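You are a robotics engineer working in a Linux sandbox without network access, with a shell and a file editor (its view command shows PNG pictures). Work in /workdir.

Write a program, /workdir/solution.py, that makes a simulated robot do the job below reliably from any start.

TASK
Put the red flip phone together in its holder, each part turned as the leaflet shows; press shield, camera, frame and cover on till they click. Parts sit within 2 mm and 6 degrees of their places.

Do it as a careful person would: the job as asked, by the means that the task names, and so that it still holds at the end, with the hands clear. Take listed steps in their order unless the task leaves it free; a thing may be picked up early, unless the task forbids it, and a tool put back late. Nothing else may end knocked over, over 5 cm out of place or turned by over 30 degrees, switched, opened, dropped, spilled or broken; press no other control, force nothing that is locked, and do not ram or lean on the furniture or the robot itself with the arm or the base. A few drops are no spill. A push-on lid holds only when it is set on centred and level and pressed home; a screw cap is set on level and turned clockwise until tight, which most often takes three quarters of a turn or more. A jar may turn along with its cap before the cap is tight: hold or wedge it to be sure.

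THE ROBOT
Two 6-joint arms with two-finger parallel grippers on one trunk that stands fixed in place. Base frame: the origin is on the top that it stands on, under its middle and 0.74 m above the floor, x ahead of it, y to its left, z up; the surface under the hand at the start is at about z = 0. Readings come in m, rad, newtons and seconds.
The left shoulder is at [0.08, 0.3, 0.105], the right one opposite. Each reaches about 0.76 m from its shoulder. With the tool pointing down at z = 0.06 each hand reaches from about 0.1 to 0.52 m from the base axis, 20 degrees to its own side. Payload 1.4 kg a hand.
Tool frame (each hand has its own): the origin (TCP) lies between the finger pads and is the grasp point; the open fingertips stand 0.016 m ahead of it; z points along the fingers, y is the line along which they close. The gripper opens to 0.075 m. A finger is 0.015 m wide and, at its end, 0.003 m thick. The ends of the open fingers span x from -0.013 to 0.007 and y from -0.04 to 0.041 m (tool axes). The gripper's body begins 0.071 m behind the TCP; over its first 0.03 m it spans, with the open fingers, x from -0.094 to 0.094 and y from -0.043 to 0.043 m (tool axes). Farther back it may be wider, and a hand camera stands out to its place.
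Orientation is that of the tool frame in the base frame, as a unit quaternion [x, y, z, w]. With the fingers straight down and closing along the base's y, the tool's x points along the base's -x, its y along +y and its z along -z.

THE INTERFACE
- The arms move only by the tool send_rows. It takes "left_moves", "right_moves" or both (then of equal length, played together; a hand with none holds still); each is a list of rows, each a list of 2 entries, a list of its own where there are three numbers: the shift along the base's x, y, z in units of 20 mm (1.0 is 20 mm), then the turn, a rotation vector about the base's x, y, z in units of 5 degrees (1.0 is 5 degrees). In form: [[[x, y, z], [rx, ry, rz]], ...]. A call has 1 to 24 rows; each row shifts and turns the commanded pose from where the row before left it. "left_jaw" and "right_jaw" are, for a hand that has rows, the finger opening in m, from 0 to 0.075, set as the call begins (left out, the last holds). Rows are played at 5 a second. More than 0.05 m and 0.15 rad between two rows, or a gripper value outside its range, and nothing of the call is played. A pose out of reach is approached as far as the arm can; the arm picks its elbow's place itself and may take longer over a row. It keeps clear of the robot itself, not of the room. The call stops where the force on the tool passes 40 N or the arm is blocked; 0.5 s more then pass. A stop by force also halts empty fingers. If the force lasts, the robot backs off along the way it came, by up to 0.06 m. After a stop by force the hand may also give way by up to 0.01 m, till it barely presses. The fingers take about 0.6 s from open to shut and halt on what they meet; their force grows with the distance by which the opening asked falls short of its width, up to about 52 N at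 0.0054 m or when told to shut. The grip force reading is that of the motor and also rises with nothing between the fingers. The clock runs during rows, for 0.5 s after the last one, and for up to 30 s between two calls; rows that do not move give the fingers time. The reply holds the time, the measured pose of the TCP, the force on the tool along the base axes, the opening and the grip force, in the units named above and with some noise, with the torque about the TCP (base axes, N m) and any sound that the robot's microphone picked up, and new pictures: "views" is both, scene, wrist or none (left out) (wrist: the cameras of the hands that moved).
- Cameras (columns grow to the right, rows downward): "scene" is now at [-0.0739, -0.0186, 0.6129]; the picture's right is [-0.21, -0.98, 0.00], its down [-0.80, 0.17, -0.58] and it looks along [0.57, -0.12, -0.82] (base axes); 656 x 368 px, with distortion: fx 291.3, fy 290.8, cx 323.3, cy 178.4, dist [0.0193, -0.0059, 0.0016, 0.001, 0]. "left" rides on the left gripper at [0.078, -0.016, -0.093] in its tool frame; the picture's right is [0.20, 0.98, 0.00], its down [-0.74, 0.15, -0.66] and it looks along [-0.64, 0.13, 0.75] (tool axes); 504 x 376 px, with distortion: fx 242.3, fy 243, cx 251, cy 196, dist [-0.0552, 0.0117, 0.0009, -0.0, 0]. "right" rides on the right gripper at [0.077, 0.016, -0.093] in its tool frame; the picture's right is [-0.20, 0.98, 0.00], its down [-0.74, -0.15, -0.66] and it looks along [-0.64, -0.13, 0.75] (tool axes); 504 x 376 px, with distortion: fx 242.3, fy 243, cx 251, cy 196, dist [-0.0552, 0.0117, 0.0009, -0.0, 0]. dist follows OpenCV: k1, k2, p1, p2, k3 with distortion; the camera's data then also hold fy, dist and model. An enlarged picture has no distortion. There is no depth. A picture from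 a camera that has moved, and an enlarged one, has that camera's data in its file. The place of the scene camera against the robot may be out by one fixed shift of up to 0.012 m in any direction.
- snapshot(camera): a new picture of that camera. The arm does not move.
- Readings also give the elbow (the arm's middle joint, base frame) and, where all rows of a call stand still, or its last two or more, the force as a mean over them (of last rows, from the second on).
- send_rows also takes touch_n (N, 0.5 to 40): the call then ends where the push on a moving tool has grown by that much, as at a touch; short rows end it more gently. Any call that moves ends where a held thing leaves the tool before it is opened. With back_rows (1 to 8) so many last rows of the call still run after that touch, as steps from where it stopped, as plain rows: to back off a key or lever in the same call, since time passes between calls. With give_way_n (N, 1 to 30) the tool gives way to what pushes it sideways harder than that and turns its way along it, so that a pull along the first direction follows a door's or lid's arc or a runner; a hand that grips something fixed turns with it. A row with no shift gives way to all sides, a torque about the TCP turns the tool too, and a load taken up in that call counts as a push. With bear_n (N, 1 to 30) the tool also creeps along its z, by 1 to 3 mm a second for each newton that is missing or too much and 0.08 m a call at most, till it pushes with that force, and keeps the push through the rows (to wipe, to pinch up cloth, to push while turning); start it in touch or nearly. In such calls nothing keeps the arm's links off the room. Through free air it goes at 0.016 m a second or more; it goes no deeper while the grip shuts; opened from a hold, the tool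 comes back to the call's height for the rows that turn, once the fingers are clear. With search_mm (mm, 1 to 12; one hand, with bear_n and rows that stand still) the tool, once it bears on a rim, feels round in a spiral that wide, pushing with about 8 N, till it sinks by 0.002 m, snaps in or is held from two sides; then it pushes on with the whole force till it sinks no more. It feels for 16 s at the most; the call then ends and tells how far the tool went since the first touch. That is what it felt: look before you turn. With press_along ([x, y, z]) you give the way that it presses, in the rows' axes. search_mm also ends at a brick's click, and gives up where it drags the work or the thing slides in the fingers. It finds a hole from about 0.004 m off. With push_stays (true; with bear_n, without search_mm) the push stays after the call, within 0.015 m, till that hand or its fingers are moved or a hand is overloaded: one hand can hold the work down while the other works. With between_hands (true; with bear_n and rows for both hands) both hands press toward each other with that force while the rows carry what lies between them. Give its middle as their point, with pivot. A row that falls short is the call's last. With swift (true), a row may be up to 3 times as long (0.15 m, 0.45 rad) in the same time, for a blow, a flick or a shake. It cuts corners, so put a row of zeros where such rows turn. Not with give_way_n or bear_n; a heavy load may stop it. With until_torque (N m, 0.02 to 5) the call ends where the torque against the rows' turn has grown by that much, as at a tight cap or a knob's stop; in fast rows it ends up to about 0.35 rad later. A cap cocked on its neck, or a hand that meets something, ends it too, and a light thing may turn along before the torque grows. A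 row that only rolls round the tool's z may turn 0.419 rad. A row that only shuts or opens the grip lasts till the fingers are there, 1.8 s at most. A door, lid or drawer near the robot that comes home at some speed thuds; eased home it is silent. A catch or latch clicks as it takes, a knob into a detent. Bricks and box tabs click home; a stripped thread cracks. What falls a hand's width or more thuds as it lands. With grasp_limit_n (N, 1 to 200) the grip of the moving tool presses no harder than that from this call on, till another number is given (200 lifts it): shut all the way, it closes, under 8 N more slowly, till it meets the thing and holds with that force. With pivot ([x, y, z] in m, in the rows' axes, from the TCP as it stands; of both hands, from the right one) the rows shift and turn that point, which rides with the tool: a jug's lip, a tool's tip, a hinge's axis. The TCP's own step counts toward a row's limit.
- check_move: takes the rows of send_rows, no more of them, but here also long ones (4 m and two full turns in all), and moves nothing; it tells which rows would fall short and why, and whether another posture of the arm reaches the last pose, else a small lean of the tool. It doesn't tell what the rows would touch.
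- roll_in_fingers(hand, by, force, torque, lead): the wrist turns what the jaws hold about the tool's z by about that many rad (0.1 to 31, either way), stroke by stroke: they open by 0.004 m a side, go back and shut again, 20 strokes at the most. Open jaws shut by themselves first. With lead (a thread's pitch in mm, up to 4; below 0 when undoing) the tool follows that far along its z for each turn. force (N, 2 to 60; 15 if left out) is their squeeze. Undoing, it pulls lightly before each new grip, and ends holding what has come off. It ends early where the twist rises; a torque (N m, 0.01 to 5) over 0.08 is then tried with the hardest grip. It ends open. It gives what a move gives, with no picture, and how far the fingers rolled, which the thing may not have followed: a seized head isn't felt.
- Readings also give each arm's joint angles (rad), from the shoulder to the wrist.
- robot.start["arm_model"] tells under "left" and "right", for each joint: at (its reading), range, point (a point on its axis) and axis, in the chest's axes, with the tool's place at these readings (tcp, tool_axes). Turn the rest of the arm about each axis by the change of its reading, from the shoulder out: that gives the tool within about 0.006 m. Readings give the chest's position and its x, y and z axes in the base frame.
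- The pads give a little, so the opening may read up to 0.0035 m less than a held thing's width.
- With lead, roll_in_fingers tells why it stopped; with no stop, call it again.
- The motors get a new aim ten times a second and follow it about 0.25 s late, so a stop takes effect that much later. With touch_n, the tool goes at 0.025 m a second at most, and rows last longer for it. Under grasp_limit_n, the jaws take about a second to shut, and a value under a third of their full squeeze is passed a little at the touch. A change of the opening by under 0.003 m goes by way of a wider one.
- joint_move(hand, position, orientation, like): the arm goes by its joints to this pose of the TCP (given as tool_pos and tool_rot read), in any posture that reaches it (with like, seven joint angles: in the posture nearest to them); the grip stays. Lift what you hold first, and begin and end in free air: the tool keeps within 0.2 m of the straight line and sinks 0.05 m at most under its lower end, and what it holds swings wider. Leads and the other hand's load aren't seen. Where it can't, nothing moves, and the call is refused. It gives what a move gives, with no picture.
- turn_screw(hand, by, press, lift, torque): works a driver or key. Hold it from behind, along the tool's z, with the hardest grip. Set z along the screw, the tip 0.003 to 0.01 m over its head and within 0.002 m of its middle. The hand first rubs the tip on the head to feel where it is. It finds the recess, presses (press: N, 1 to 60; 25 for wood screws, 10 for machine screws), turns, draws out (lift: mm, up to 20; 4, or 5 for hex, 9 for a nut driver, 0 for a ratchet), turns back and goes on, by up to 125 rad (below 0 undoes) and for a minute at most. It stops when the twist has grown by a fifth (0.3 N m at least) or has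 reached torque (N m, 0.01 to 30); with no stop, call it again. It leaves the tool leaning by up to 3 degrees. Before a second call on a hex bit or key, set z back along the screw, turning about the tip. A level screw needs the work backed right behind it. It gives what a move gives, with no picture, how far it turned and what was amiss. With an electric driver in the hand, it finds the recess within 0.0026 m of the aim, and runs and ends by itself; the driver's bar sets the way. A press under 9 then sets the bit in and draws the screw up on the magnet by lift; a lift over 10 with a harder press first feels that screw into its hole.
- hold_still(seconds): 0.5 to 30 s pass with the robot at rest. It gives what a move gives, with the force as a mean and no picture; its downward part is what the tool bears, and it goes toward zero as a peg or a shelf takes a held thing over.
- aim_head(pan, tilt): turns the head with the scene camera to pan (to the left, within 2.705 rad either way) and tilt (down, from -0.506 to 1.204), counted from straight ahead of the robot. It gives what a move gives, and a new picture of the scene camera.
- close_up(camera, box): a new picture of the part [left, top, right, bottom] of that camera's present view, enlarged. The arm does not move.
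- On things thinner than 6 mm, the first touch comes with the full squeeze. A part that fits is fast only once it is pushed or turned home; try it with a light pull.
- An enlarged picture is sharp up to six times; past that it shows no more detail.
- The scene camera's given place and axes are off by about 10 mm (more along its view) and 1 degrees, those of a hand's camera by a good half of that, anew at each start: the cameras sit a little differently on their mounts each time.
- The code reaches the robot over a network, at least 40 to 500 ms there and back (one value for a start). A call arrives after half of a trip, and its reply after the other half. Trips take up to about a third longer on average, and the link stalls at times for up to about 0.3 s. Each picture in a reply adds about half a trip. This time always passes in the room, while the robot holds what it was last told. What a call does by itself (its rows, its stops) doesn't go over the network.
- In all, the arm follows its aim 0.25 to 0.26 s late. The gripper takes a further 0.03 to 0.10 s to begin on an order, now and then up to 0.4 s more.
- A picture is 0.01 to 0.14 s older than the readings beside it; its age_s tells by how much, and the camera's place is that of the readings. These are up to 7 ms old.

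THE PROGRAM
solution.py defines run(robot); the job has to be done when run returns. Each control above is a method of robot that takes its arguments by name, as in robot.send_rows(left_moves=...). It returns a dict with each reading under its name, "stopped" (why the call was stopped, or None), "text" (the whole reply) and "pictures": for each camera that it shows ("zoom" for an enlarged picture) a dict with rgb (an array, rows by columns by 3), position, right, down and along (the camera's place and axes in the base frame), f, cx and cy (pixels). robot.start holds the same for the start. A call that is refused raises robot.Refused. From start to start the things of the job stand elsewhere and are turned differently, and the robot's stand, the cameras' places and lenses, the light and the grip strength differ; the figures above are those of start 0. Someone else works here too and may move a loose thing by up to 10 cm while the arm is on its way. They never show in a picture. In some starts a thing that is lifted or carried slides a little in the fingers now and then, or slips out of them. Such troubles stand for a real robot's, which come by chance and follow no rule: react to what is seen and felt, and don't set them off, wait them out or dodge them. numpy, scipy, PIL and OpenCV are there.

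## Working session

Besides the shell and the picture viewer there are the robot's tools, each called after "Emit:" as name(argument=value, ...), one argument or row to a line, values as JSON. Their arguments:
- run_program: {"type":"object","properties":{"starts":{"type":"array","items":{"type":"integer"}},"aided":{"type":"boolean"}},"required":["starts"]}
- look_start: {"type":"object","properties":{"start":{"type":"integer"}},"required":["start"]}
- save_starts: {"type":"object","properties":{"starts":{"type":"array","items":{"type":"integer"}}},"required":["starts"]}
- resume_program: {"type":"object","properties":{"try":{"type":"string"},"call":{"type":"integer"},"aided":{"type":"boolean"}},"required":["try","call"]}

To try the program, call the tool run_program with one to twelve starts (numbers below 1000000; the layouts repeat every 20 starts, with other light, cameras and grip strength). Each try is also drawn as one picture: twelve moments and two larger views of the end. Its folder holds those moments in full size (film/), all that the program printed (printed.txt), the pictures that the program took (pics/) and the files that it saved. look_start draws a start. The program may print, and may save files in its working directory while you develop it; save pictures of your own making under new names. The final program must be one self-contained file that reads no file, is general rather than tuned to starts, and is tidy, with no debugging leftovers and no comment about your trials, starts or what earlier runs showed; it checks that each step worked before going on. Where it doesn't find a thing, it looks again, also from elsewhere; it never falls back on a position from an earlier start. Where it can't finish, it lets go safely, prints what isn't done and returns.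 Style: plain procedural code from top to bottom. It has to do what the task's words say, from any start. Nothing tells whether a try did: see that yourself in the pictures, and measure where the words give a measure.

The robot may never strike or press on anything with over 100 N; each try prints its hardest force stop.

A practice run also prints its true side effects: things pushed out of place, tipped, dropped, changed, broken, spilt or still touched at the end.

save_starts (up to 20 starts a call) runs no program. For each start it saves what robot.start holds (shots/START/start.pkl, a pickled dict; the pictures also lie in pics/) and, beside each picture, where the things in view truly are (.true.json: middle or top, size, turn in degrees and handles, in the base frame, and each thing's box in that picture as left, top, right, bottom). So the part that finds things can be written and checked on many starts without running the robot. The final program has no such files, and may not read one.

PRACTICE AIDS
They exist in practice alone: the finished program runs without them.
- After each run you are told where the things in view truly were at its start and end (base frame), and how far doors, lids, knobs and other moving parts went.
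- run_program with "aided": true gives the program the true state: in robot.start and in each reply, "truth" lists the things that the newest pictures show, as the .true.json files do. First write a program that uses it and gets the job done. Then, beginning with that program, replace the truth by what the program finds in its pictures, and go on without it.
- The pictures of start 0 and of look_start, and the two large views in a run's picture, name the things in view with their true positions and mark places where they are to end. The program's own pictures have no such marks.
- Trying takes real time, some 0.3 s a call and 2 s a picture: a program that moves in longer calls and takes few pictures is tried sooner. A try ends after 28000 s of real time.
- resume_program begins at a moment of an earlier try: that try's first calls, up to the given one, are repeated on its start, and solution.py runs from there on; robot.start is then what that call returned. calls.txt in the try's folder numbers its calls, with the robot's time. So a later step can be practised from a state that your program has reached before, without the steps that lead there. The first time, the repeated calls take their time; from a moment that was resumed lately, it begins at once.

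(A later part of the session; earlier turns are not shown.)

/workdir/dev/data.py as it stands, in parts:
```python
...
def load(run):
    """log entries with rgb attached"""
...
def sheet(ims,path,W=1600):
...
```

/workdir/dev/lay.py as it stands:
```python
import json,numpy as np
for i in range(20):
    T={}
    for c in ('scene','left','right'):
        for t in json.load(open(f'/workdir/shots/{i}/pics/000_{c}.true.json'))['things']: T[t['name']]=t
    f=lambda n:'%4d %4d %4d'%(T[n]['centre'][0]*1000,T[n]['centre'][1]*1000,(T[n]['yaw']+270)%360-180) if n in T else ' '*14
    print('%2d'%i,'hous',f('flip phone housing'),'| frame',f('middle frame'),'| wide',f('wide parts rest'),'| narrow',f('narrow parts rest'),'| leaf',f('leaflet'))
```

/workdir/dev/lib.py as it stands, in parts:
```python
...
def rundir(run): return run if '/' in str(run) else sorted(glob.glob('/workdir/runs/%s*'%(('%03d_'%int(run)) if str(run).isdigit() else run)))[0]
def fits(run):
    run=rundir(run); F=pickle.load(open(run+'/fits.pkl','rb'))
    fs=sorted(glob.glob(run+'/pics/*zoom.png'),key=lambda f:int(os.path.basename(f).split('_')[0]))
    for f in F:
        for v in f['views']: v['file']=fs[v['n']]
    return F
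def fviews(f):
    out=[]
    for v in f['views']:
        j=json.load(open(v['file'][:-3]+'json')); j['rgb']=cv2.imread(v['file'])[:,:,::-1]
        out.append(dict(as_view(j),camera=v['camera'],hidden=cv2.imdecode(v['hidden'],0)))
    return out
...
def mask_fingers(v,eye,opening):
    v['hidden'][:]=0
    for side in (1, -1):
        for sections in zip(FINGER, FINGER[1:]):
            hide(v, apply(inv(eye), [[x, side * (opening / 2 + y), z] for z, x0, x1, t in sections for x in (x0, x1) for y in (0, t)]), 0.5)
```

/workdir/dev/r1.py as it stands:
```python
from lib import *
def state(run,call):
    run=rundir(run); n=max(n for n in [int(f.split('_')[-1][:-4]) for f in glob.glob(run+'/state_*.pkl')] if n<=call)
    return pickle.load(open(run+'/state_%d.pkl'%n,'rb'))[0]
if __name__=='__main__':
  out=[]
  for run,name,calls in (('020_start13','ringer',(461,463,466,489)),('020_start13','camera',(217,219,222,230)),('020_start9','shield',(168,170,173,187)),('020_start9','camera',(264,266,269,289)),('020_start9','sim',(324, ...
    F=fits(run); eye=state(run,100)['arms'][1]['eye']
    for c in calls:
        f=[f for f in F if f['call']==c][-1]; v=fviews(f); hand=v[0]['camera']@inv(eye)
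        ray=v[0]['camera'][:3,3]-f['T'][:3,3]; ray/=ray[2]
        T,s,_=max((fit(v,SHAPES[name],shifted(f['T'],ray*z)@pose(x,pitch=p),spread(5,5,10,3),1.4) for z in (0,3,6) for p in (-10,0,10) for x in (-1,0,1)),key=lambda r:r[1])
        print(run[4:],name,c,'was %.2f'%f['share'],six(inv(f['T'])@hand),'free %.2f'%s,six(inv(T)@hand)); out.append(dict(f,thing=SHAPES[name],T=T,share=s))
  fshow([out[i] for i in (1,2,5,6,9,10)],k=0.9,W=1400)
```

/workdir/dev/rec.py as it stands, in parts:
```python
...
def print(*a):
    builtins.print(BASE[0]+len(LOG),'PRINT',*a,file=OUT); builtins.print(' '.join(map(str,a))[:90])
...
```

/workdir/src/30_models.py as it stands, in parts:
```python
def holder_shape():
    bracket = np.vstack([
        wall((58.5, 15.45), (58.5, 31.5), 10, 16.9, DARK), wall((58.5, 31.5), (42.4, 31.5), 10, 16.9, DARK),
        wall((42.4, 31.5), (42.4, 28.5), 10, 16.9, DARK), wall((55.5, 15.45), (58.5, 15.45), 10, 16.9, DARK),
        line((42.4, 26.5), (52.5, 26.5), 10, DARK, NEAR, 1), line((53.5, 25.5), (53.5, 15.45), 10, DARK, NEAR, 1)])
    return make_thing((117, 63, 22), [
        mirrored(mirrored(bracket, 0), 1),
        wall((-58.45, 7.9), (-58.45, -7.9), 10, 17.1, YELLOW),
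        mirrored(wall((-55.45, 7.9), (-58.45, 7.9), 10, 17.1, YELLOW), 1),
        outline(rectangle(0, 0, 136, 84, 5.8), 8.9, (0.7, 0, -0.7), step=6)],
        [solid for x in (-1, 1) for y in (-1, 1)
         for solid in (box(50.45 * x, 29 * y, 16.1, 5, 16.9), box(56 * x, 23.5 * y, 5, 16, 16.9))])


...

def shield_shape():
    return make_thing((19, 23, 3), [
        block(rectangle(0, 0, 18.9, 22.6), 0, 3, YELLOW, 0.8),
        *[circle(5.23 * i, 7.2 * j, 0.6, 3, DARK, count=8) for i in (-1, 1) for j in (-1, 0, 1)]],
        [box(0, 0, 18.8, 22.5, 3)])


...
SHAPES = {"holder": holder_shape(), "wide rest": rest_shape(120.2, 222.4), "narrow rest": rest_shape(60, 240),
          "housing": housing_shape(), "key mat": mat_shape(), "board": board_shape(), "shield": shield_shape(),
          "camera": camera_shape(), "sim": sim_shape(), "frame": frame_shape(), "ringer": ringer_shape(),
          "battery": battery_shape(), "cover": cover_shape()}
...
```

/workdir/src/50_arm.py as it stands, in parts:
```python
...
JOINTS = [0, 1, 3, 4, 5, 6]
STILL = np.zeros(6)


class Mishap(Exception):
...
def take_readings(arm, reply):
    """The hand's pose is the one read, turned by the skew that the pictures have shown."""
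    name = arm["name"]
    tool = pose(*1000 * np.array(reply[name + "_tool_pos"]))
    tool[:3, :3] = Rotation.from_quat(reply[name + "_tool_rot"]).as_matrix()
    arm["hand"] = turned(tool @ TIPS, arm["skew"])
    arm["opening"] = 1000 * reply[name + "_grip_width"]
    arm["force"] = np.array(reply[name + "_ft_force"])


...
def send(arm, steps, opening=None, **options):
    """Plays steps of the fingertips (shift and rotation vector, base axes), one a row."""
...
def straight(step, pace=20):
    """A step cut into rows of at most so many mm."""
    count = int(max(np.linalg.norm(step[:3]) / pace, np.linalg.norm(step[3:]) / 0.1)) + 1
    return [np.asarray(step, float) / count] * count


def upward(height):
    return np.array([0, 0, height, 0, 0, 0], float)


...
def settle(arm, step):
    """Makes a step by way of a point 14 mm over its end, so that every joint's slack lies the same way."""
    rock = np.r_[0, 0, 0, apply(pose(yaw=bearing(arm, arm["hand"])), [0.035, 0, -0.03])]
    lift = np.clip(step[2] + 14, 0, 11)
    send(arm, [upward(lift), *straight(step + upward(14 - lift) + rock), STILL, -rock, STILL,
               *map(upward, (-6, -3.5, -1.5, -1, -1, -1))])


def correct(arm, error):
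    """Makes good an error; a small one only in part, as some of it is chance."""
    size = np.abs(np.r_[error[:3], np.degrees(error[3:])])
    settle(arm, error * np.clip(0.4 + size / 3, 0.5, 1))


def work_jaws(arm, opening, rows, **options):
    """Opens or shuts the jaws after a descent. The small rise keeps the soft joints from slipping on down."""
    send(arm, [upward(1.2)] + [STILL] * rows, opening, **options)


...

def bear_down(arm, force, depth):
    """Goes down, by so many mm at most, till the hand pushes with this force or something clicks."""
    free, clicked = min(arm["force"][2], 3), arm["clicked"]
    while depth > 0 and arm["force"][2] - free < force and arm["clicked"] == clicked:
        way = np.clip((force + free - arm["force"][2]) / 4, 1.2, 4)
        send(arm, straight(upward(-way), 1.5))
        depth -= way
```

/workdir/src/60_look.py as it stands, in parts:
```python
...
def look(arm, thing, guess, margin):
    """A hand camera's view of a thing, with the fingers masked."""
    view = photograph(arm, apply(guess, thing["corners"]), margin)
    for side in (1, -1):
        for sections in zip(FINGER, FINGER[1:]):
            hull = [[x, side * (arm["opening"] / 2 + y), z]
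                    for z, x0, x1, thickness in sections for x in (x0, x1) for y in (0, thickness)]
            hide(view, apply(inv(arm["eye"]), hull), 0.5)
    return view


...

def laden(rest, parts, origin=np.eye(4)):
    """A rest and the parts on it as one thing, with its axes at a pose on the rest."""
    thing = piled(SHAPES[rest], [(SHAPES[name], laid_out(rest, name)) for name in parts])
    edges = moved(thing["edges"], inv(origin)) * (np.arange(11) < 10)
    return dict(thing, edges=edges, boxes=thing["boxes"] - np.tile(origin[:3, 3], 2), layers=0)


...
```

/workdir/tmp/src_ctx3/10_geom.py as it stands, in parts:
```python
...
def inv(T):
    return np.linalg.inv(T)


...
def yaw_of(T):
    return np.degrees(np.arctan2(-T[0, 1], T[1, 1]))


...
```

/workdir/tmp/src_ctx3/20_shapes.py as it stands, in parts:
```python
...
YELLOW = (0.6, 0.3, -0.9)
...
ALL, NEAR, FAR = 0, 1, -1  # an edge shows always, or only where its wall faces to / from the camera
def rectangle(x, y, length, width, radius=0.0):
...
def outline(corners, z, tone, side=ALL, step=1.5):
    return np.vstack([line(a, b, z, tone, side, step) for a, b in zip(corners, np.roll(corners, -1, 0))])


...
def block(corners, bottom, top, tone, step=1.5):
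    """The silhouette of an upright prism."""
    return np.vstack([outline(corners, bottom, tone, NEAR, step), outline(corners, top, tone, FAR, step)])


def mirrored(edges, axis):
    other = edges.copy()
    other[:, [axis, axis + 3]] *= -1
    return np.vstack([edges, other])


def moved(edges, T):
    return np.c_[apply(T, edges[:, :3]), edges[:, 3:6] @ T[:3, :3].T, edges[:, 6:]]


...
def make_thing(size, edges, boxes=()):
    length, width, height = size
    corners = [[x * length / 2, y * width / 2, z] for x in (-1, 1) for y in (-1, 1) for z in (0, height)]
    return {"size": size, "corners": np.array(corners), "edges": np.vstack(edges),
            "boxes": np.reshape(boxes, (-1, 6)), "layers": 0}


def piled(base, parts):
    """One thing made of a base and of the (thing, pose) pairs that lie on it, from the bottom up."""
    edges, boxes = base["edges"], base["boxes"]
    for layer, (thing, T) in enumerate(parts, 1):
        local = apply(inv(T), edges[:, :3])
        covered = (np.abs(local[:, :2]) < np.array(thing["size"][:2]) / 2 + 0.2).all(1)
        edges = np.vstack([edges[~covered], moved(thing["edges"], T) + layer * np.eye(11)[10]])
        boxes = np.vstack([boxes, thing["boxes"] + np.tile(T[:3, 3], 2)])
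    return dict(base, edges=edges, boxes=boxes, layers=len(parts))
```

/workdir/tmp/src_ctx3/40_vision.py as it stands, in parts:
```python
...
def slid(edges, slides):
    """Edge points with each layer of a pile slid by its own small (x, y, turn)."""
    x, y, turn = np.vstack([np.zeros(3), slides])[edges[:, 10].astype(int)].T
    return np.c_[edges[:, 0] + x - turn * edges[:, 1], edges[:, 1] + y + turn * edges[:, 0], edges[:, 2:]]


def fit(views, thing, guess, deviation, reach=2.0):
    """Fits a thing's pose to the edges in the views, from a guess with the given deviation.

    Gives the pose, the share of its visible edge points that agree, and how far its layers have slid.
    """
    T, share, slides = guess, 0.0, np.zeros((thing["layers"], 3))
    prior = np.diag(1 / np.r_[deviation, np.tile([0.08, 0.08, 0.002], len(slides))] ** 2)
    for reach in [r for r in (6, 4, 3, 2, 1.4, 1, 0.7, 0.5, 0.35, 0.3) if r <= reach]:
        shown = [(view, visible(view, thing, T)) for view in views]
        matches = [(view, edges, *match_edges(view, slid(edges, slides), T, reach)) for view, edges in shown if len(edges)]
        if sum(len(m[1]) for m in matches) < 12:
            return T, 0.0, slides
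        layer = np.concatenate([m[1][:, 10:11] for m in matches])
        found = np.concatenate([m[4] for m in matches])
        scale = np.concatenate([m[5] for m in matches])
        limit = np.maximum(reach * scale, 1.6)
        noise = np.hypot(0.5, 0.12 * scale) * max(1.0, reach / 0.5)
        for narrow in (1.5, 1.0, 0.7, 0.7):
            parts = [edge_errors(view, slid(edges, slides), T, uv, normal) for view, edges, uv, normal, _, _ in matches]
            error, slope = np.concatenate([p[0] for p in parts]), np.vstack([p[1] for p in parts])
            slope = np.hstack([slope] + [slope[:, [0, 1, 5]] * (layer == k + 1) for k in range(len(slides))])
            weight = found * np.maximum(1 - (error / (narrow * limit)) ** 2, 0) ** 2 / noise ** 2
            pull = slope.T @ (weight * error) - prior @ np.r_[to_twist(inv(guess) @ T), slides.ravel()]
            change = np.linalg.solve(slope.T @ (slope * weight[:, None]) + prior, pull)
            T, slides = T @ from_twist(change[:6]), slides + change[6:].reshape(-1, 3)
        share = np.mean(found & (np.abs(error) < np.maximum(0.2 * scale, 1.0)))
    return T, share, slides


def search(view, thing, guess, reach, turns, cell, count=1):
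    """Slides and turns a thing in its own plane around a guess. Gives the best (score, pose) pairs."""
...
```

View /workdir/tmp/a.png

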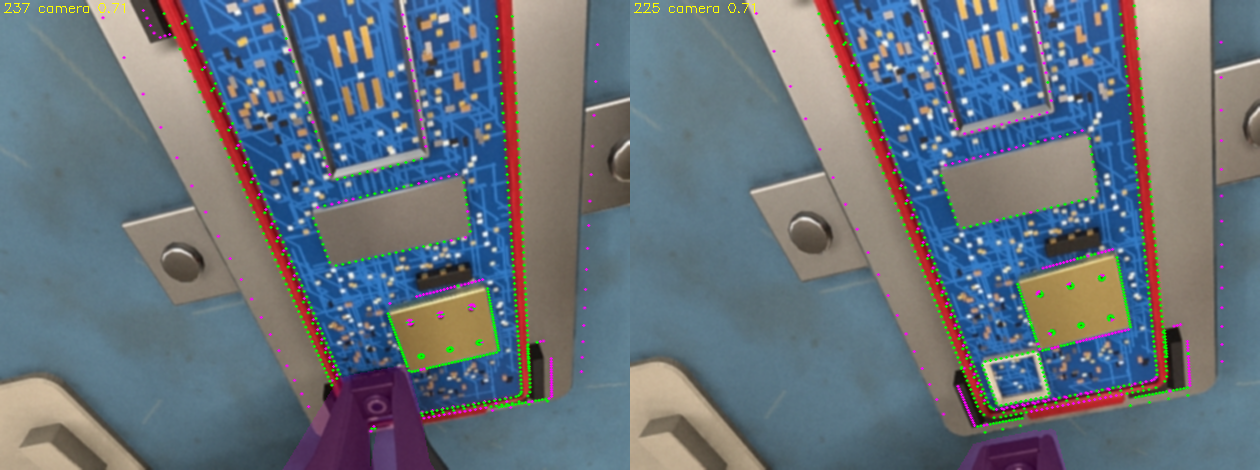

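```bash
cd /workdir/dev && cat > t1.py <<'E'
from r1 import *
for run in ('020_start13','020_start9'):
  for c in (64,107,148,186,210,222,275,321,382,426,454,533,560,931,965,992):
    j=state(run,c); print(c,' '.join('%s(%.2f %.2f %.1f)'%(k[:3],*T[:2,3],yaw_of(T)) for k,T in list(j['seated'].items())[1:]))
E
python3 t1.py
```

```text
64 hou(0.15 0.23 -0.2)
107 hou(0.32 0.21 -0.2) key(-13.62 0.55 -0.2)
148 hou(-0.23 -0.26 0.1) key(-13.64 0.50 -0.2) boa(-0.40 -0.57 0.1)
186 hou(-0.38 -0.56 -0.0) key(-13.64 0.50 -0.2) boa(-0.91 -0.80 -0.1)
210 hou(-0.25 -0.93 -0.0) key(-13.64 0.50 -0.2) boa(-0.77 -0.48 -0.1) shi(21.50 5.42 2.8)
222 hou(-0.25 -0.93 -0.0) key(-13.64 0.50 -0.2) boa(-0.77 -0.48 -0.1) shi(21.50 5.42 2.8)
275 hou(-0.40 -0.96 -0.4) key(-13.64 0.50 -0.2) boa(-0.34 -0.50 -0.5) shi(21.17 5.24 2.9)
321 hou(-0.45 -0.03 0.4) key(-13.64 0.50 -0.2) boa(0.00 0.06 0.6) shi(21.53 6.13 3.7) cam(39.66 -12.83 -1.6)
382 hou(0.46 -0.18 0.2) key(-13.64 0.50 -0.2) boa(0.62 0.34 0.2) shi(22.36 6.40 3.6) cam(39.93 -12.65 -1.4) sim(-30.19 0.38 0.4)
426 hou(0.40 -0.17 -0.1) key(-13.64 0.50 -0.2) boa(0.62 0.34 0.2) shi(22.36 6.40 3.6) cam(39.93 -12.65 -1.4) sim(-30.19 0.38 0.4)
454 hou(0.38 -0.16 -0.1) key(-13.64 0.50 -0.2) boa(0.62 0.34 0.2) shi(22.36 6.40 3.6) cam(39.93 -12.65 -1.4) sim(-30.19 0.38 0.4) fra(-0.35 -0.29 0.6)
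533 hou(0.39 -0.42 0.1) key(-13.64 0.50 -0.2) boa(0.62 0.34 0.2) shi(22.36 6.40 3.6) cam(39.93 -12.65 -1.4) sim(-30.19 0.38 0.4) fra(-0.65 -0.38 0.5)
560 hou(0.39 -0.42 0.1) key(-13.64 0.50 -0.2) boa(0.62 0.34 0.2) shi(22.36 6.40 3.6) cam(39.93 -12.65 -1.4) sim(-30.19 0.38 0.4) fra(-0.65 -0.38 0.5)
931 hou(0.39 -0.48 0.5) key(-13.64 0.50 -0.2) boa(0.62 0.34 0.2) shi(22.36 6.40 3.6) cam(39.93 -12.65 -1.4) sim(-30.19 0.38 0.4) fra(0.50 -0.46 0.5) rin(35.80 9.20 0.5)
965 hou(0.47 -0.48 0.4) key(-13.64 0.50 -0.2) boa(0.62 0.34 0.2) shi(22.36 6.40 3.6) cam(39.93 -12.65 -1.4) sim(-30.19 0.38 0.4) fra(0.49 -0.42 0.4) rin(35.87 8.82 0.2) bat(-19.42 -0.78 0.4)
992 hou(0.47 -0.48 0.4) key(-13.64 0.50 -0.2) boa(0.62 0.34 0.2) shi(22.36 6.40 3.6) cam(39.93 -12.65 -1.4) sim(-30.19 0.38 0.4) fra(0.45 -0.45 0.5) rin(35.87 8.82 0.2) bat(-19.42 -0.78 0.4)
64 
107 hou(-0.49 -0.35 0.2)
148 hou(-0.39 -0.43 0.1) key(-14.30 -0.43 -0.0)
186 hou(-0.35 -0.40 0.1) key(-14.31 -0.46 -0.0) boa(-0.06 -0.33 0.0)
210 hou(-0.39 -0.60 0.0) key(-14.31 -0.46 -0.0) boa(-0.36 -0.28 0.2)
222 hou(-0.39 -0.60 0.0) key(-14.31 -0.46 -0.0) boa(-0.36 -0.28 0.2)
275 hou(-0.60 -0.34 0.0) key(-14.31 -0.46 -0.0) boa(-0.13 0.17 -0.0) shi(21.16 5.93 -0.9)
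321 hou(-0.07 -0.02 -0.4) key(-14.31 -0.46 -0.0) boa(0.72 -0.28 -0.1) shi(21.09 5.68 -1.2) cam(40.26 -13.60 0.7)
382 hou(0.48 -0.45 0.1) key(-14.31 -0.46 -0.0) boa(0.36 -0.84 0.3) shi(21.05 5.05 -1.8) cam(40.40 -13.59 0.7)
426 hou(0.56 -0.11 -0.1) key(-14.31 -0.46 -0.0) boa(0.63 0.38 -0.1) shi(21.36 6.35 -1.1) cam(40.60 -12.81 1.3) sim(-29.82 0.84 -0.0)
454 hou(0.60 -0.12 0.0) key(-14.31 -0.46 -0.0) boa(0.86 0.41 -0.1) shi(21.36 6.35 -1.1) cam(40.60 -12.81 1.3) sim(-29.82 0.84 -0.0) fra(0.65 0.02 -0.1)
533 hou(0.61 0.01 -0.2) key(-14.31 -0.46 -0.0) boa(0.86 0.41 -0.1) shi(21.36 6.35 -1.1) cam(40.60 -12.81 1.3) sim(-29.82 0.84 -0.0) fra(0.37 -0.12 -0.1) rin(34.94 9.20 -0.1)
560 hou(0.61 0.01 -0.2) key(-14.31 -0.46 -0.0) boa(0.86 0.41 -0.1) shi(21.36 6.35 -1.1) cam(40.60 -12.81 1.3) sim(-29.82 0.84 -0.0) fra(0.49 -0.42 0.0) rin(35.37 8.64 -0.6) bat(-19.73 -0.27 0.2)
931 hou(0.61 0.01 -0.2) key(-14.31 -0.46 -0.0) boa(0.86 0.41 -0.1) shi(21.36 6.35 -1.1) cam(40.60 -12.81 1.3) sim(-29.82 0.84 -0.0) fra(0.49 -0.42 0.0) rin(35.37 8.64 -0.6) bat(-19.73 -0.27 0.2)
965 hou(0.61 0.01 -0.2) key(-14.31 -0.46 -0.0) boa(0.86 0.41 -0.1) shi(21.36 6.35 -1.1) cam(40.60 -12.81 1.3) sim(-29.82 0.84 -0.0) fra(0.49 -0.42 0.0) rin(35.37 8.64 -0.6) bat(-19.73 -0.27 0.2)
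992 hou(0.61 0.01 -0.2) key(-14.31 -0.46 -0.0) boa(0.86 0.41 -0.1) shi(21.36 6.35 -1.1) cam(40.60 -12.81 1.3) sim(-29.82 0.84 -0.0) fra(0.49 -0.42 0.0) rin(35.37 8.64 -0.6) bat(-19.73 -0.27 0.2)
```

```bash
cd /workdir/dev && python3 lay.py; grep -v " held\| pick\| set " ../runs/020_start2/out.txt | cut -c1-220 | head -20;  grep -v " held\| pick\| set " ../runs/020_start15/out.txt | cut -c1-160 | head -50
```

```text
 0 hous  221   77  -95 | frame  123 -116 -136 | wide  410  240   -9 | narrow  376 -203    1 | leaf  621   39    1
 1 hous  225   14  120 | frame  175 -183 -148 | wide  285  250   27 | narrow  403 -161  -11 | leaf  616  -29   -2
 2 hous  188 -167  169 | frame  236 -424  156 | wide  270  161  -28 | narrow  365 -275    0 | leaf  518   -4    2
 3 hous  189  -69  169 | frame  335 -169   23 | wide  402  211  -14 | narrow  465 -225    0 | leaf  624  -23   -1
 4 hous  223   -1   99 | frame  246 -309  112 | wide  376  277   18 | narrow  433 -160  -16 | leaf  616    0   -2
 5 hous  201   73   -2 | frame  273 -260  179 | wide  364  210   -4 | narrow  402 -231    1 | leaf  568    1    1
 6 hous  146   69 -149 | frame  276  -74  -94 | wide  338  278    8 | narrow  384 -125    5 | leaf  569   59   -2
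 7 hous  229   44  127 | frame  307 -210  -17 | wide  310  270    3 | narrow  446 -232   -8 | leaf  626   81   -1
 8 hous  224   -7   62 | frame  258 -230  153 | wide  269  269  -33 | narrow  405 -137  -20 | leaf  615  110    1
 9 hous  228  -77   18 | frame  249 -214  -14 | wide  332  217   26 | narrow  432 -250  -10 | leaf  617  -47    0
10 hous  192 -162  124 | frame  393 -355 -158 | wide  262  239   27 | narrow  364 -164    7 | leaf  529   30    0
11 hous  283  -91   76 | frame  294 -299  158 | wide  285  235   22 | narrow  456 -192    7 | leaf  629   30    0
12 hous  245  123   80 | frame  252 -299   92 | wide  411  233  -10 | narrow  463 -186    1 | leaf  612   37   -1
13 hous  288 -138   20 | frame  214   41  -72 | wide  296  266    6 | narrow  425 -202    0 | leaf  622   16    1
14 hous  285  -26  -91 | frame  276 -203 -167 | wide  334  288   36 | narrow  440 -146    7 | leaf  614   68    2
15 hous  297 -131 -170 | frame  188   12   30 | wide  381  309  -11 | narrow  466 -110    1 | leaf  616  143    2
16 hous  465 -303 -176 | frame  206  -39  -69 | wide  259  287   21 | narrow  388 -115   -5 | leaf  579   80    0
17 hous  192   85   56 | frame  280  -61  -30 | wide  425  287    5 | narrow  454 -120   -2 | leaf  622   95   -1
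18 hous  196  -33  123 | frame  294 -236   69 | wide  309  283   26 | narrow  413 -107    3 | leaf  569   39    0
19 hous  265 -316  166 | frame  228 -189  -86 | wide  247  169   18 | narrow  414 -267    0 | leaf  571  -58    1
17 rest 0.80 [261.70 157.32 0.00 | 0.00 0.00 -28.00]
17 rest 0.72 [361.50 -286.50 0.00 | 0.00 0.00 0.00]
17 holder 0.80 [263.60 -78.90 0.00 | 0.00 0.00 0.00]
24 rest 0.80 [261.60 157.85 0.00 | 0.00 0.00 -27.00]
24 rest 0.73 [361.50 -286.50 0.00 | 0.00 0.00 0.00]
24 lead 0.71 [181.26 -176.98 6.00 | 0.00 0.00 169.50]
26 alone 0.82 [190.55 -164.31 2.07 | 3.60 -1.84 165.86]
26 grasp right 0.00 [3.00 -0.00 3.50 | 6.28 -0.00 179.89]
31 shut 51.70 [3.30 0.35 -3.98 | -6.55 0.02 -179.77] Fz-0 s0.85
33 put down 0.00 [132.04 -402.56 2.23 | 0.00 0.00 15.00]
36    ! send_rows ["right hand out of reach, approached as far as the arm can: row 3 (row 3: the arm would meet the robot's body; short by 0.006 m and 0.017 rad)"]
36 PRINT housing: the arm fell short
37 put down 0.00 [132.04 -402.56 2.23 | 0.00 0.00 15.00]
39    ! send_rows ["right hand out of reach, approached as far as the arm can: row 7 (row 7: the arm would meet the robot's body; short by 0.006 m and 0.0 rad)"]
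39 PRINT housing: the arm fell short
40 put down 0.00 [132.04 -402.56 2.23 | 0.00 0.00 15.00]
42    ! send_rows ["right hand out of reach, approached as far as the arm can: row 7 (row 7: the arm would meet the robot's body; short by 0.005 m and 0.0 rad)"]
42 PRINT housing: the arm fell short
43 put down 0.00 [132.04 -402.56 2.23 | 0.00 0.00 15.00]
45    ! send_rows ["right hand out of reach, approached as far as the arm can: row 7 (row 7: the arm would meet the robot's body; short by 0.006 m and 0.0 rad)"]
17 rest 0.71 [358.52 306.26 0.00 | 0.00 0.00 -10.00]
17 rest 0.79 [451.55 -112.55 0.00 | 0.00 0.00 2.00]
17 holder 0.80 [352.00 77.60 0.00 | 0.00 0.00 0.00]
24 rest 0.71 [358.26 304.78 0.00 | 0.00 0.00 -10.00]
24 rest 0.79 [451.45 -112.45 0.00 | 0.00 0.00 2.00]
24 lead 0.70 [282.16 -132.91 6.00 | -0.00 -0.00 -169.50]
26 alone 0.70 [303.42 -124.20 1.78 | -0.73 1.52 -167.64]
26 grasp right 0.00 [3.00 -0.00 3.50 | 6.28 -0.00 179.89]
31 shut 51.60 [1.91 -0.12 -4.16 | -5.96 0.31 -179.68] Fz2 s0.75
33 put down 0.00 [301.75 -117.95 0.98 | 0.00 0.00 -30.00]
50 alone 0.76 [306.11 -126.05 2.06 | -0.10 0.61 -30.04]
50 grasp right 0.00 [-3.00 0.00 3.50 | 0.00 -10.00 0.00]
59 shut 51.60 [2.08 0.07 -4.18 | -0.02 9.83 -0.01] Fz4 s0.81
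82 result 0.78 [0.09 -0.20 -0.08 | -0.18 0.03 0.17] 0.36
82 == done housing wall 205 cpu 21 sim 129.2
85 on rest 0.87 [372.06 228.41 13.73 | 2.70 -1.15 -13.91] 0.80
85 grasp left 0.00 [-4.00 0.00 0.80 | 0.00 -4.00 0.00]
90 shut 41.20 [3.91 -0.39 -0.72 | -0.49 3.96 0.05] Fz1 s0.91
128 result 0.93 [-0.30 -0.02 0.58 | -0.06 -0.17 0.14] 0.35
128 == done key mat wall 293 cpu 26 sim 186.8
130 on rest 0.88 [385.72 309.68 13.41 | 1.55 1.22 -13.46] 0.85
130 grasp left 0.00 [-4.00 0.00 -1.30 | 0.00 -4.00 0.00]
135 shut 46.10 [4.04 -1.09 0.69 | 0.14 4.38 0.62] Fz2 s0.74
175 result 0.77 [-0.55 -0.11 0.37 | -1.02 -0.22 -0.02] 0.56
176 touch 0.00 [23.84 3.79 -20.82 | -0.66 -14.59 1.34] Fz1 s0.77
178 touch 1.00 [0.35 -0.04 -4.58 | -0.67 0.16 0.99] Fz1 s0.79
180 touch 2.00 [0.18 -0.47 -0.82 | -0.27 0.04 0.14] Fz2 s0.86
184 nudge 0.00 [6.55 1.52 0.00 | 0.00 0.00 0.00] Fz6 s0.86
185 slid 0.00 [1.28 0.47 -0.55 | -0.14 1.15 0.32] Fz6 s0.86
192 result 0.79 [0.56 -0.47 -0.08 | -0.77 -0.31 0.10] 0.60
192 == done board wall 401 cpu 32 sim 269.3
195 on rest 0.91 [471.48 -4.43 14.35 | -1.27 -0.00 2.22] 1.00
195 grasp right 0.00 [-4.50 0.00 0.40 | 0.00 -14.00 0.00]
204 shut 11.60 [4.26 -0.08 -2.06 | 0.13 14.05 0.11] Fz-3 s0.82
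204 PRINT shield: the fingers have not shut on the shield
208 on rest 0.58 [468.71 -1.73 16.57 | 0.22 0.46 2.61] 0.04
208 alone 0.35 [495.15 4.38 -2.19 | -0.20 -0.48 2.56]
217 rest 0.77 [358.52 303.26 0.00 | 0.00 0.00 -10.00]
217 rest 0.71 [451.55 -112.45 0.00 | 0.00 0.00 2.00]
217 lead 0.50 [409.60 62.40 6.00 | 0.00 0.00 90.00]
220 on rest 0.27 [374.62 30.00 12.16 | -6.03 8.34 93.29] 0.54
220 alone 0.59 [414.56 101.58 -0.28 | -4.69 3.31 90.94]
220 grasp right 0.00 [-4.50 0.00 0.40 | 0.00 -22.00 0.00]
224 PRINT shield: the shield is no longer where it was
226    ! send_rows ["right hand out of reach, approached as far as the arm can: row 5 (row 5: the arm can't take that pose from this posture; short by 0.012 m a
226 PRINT FAILED shield
Traceback (most recent call last):
  File "solution.py", line 1157, in fit_part
    advance(job, name)
    ~~~~~~~^^^^^^^^^^^
```

```bash
cd /workdir && cp -r src tmp/src_ctx4 && python3 - <<'E'
import re
def sub(f,a,b,n=1):
    s=open(f).read(); assert s.count(a)>=1,(f,a); open(f,'w').write(s.replace(a,b) if n==0 else s.replace(a,b,n))
f='src/20_shapes.py'
sub(f,'"boxes": np.reshape(boxes, (-1, 6)), "layers": 0}','"boxes": np.reshape(boxes, (-1, 6)), "play": []}')
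sub(f,'return dict(base, edges=edges, boxes=boxes, layers=len(parts))','return dict(base, edges=edges, boxes=boxes)')
f='src/30_models.py'
sub(f,'''    return make_thing((117, 63, 22), [
''','''    steel = (0.7, 0, -0.7)
    plate = block(rectangle(0.2, 0, 134, 83, 3.9), 5.85, 9.65, steel, 2.5)
    tab = block(rectangle(0, 50, 23.4, 27.7), 1.95, 2.65, steel)
    return make_thing((117, 63, 22), [
''')
sub(f,'''        outline(rectangle(0, 0, 136, 84, 5.8), 8.9, (0.7, 0, -0.7), step=6)],
        [solid''','''        plate[np.abs(plate[:, 0]) > 17], mirrored(tab[tab[:, 1] > 47], 1)],
        [solid''')
f='src/40_vision.py'
sub(f,'''    x, y, turn = np.vstack([np.zeros(3), slides])[edges[:, 10].astype(int)].T
''','''    x, y, turn = slides[edges[:, 10].astype(int)].T if len(slides) else (0, 0, 0)
''')
sub(f,'''np.zeros((thing["layers"], 3))
    prior = np.diag(1 / np.r_[deviation, np.tile([0.08, 0.08, 0.002], len(slides))] ** 2)''','''np.zeros((len(thing["play"]), 3))
    prior = np.diag(1 / np.r_[deviation, np.outer(thing["play"], [1, 1, 0.025]).ravel()] ** 2)''')
sub(f,'(layer == k + 1)','(layer == k)')
E
cat > dev/t1.py <<'E'
from r1 import *
ims=[]
for run,calls in (('020_start13',(436,237,73,466)),('020_start9',(187,289))):
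    F=fits(run); L=pickle.load(open(rundir(run)+'/log.pkl','rb'))
    for c in calls:
        f=min(F,key=lambda f:abs(f['call']-c)); v=fviews(f)[0]
        im=v['image'].clip(0,255).astype(np.uint8); im=(255*(im/255.)**0.6).astype(np.uint8)
        d=[d for d in L[:f['call']] if d['call']=='send_rows'][-1]; a='left' if 'left_moves' in d['args'] else 'right'
        mask_fingers(v,state(run,100)['arms'][a=='right']['eye'],d[a+'_grip_width']*1000)
        cv2.drawContours(im,cv2.findContours(v['hidden'],0,1)[0],-1,(0,255,0),1); ims.append(cv2.resize(im,None,fx=.85,fy=.85))
sheet(ims,'/workdir/tmp/a.png',1300)
E
cd dev; python3 t1.py
```

```text
(no output)
```

View /workdir/tmp/a.png

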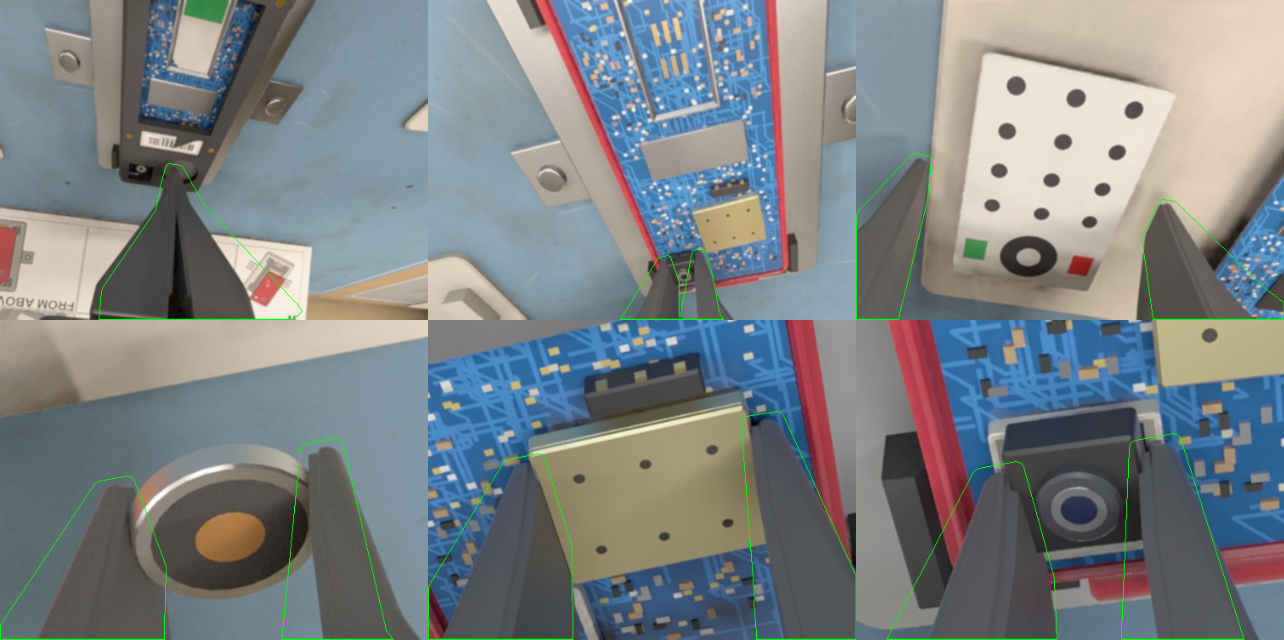

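```bash
cd /workdir && cat > tmp/ed.py <<'E'
def sub(f,a,b):
    s=open(f).read(); assert s.count(a)==1,(f,a,s.count(a)); open(f,'w').write(s.replace(a,b))
def func(f,name,new):
    """replace a top-level function"""
    import re
    s=open(f).read(); m=re.search(r'^def %s\(.*?(?=^\n\n\S|\Z)'%name,s,re.S|re.M); assert m,name
    open(f,'w').write(s[:m.start()]+new.strip('\n')+'\n'+s[m.end():] if new.strip() else s[:m.start()]+s[m.end()+2:])
E
python3 - <<'E'
import sys; sys.path.insert(0,'tmp'); from ed import *
sub('src/30_models.py','''        block(rectangle(0, 0, 18.9, 22.6), 0, 3, YELLOW, 0.8),
''','''        outline(can, 3, YELLOW, FAR, 0.8), outline(can, 0, YELLOW, NEAR, 2),
''')
sub('src/30_models.py','''def shield_shape():
''','''def shield_shape():
    can = rectangle(0, 0, 18.9, 22.6)
''')
f='src/50_arm.py'
sub(f,'''STILL = np.zeros(6)
''','''STILL = np.zeros(6)
TOUCH = 6  # an upward force over this many N is more than the joints' friction
''')
sub(f,'''    arm["force"] = np.array(reply[name + "_ft_force"])''','''    arm["push"] = reply[name + "_ft_force"][2]''')
func(f,'correct','''
def correct(arm, error):
    """Makes good an error; a small one only in part, as some of it is chance. In touch it pushes no harder."""
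    size = np.abs(np.r_[error[:3], 2 * np.degrees(error[3:])])
    step = error * np.interp(size, [2, 6], [0.45, 1])
    if arm["push"] > TOUCH:
        step[2] = max(step[2], (arm["push"] - TOUCH) / 3)
    settle(arm, step)
''')
func(f,'work_jaws','')
func(f,'bear_down','''
def bear_down(arm, force, depth):
    """Goes down, by so many mm at most, till the hand pushes with this force or something clicks.

    Gives how far it went.
    """
    gone, clicked = 0.0, arm["clicked"]
    while gone < depth and arm["push"] < force and arm["clicked"] == clicked:
        way = np.clip((force - arm["push"]) / 4, 1.2, 4)
        send(arm, straight(upward(-way), 1.5))
        gone += way
    return gone


def ease_off(arm):
    for _ in range(8):
        if arm["push"] > TOUCH:
            send(arm, straight(upward(1 + (arm["push"] - TOUCH) / 2), 1.5))
''')
f='src/60_look.py'
sub(f,'for y in (0, thickness)]','for y in (0.5, thickness)]')
sub(f,'hull), 0.5)','hull), 0.3)')
func(f,'laden','''
def laden(rest, parts, origin=np.eye(4)):
    """A rest with parts at their poses on it as one thing, with its axes at a pose on the rest."""
    thing = piled(SHAPES[rest], [(SHAPES[name], T) for name, T in parts.items()])
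    return dict(thing, edges=moved(thing["edges"], inv(origin)), boxes=np.zeros((0, 6)))
''')
E
grep -n "boxes" src/30_models.py src/60_look.py; sed -i 's/arm\[.force.\]\[2\]/arm["push"]/' dev/rec.py; tail -c 300 src/50_arm.py | cat -A | tail -4
```

```text
src/60_look.py:101:    return dict(thing, edges=moved(thing["edges"], inv(origin)), boxes=np.zeros((0, 6)))
def ease_off(arm):$
    for _ in range(8):$
        if arm["push"] > TOUCH:$
            send(arm, straight(upward(1 + (arm["push"] - TOUCH) / 2), 1.5))$
```

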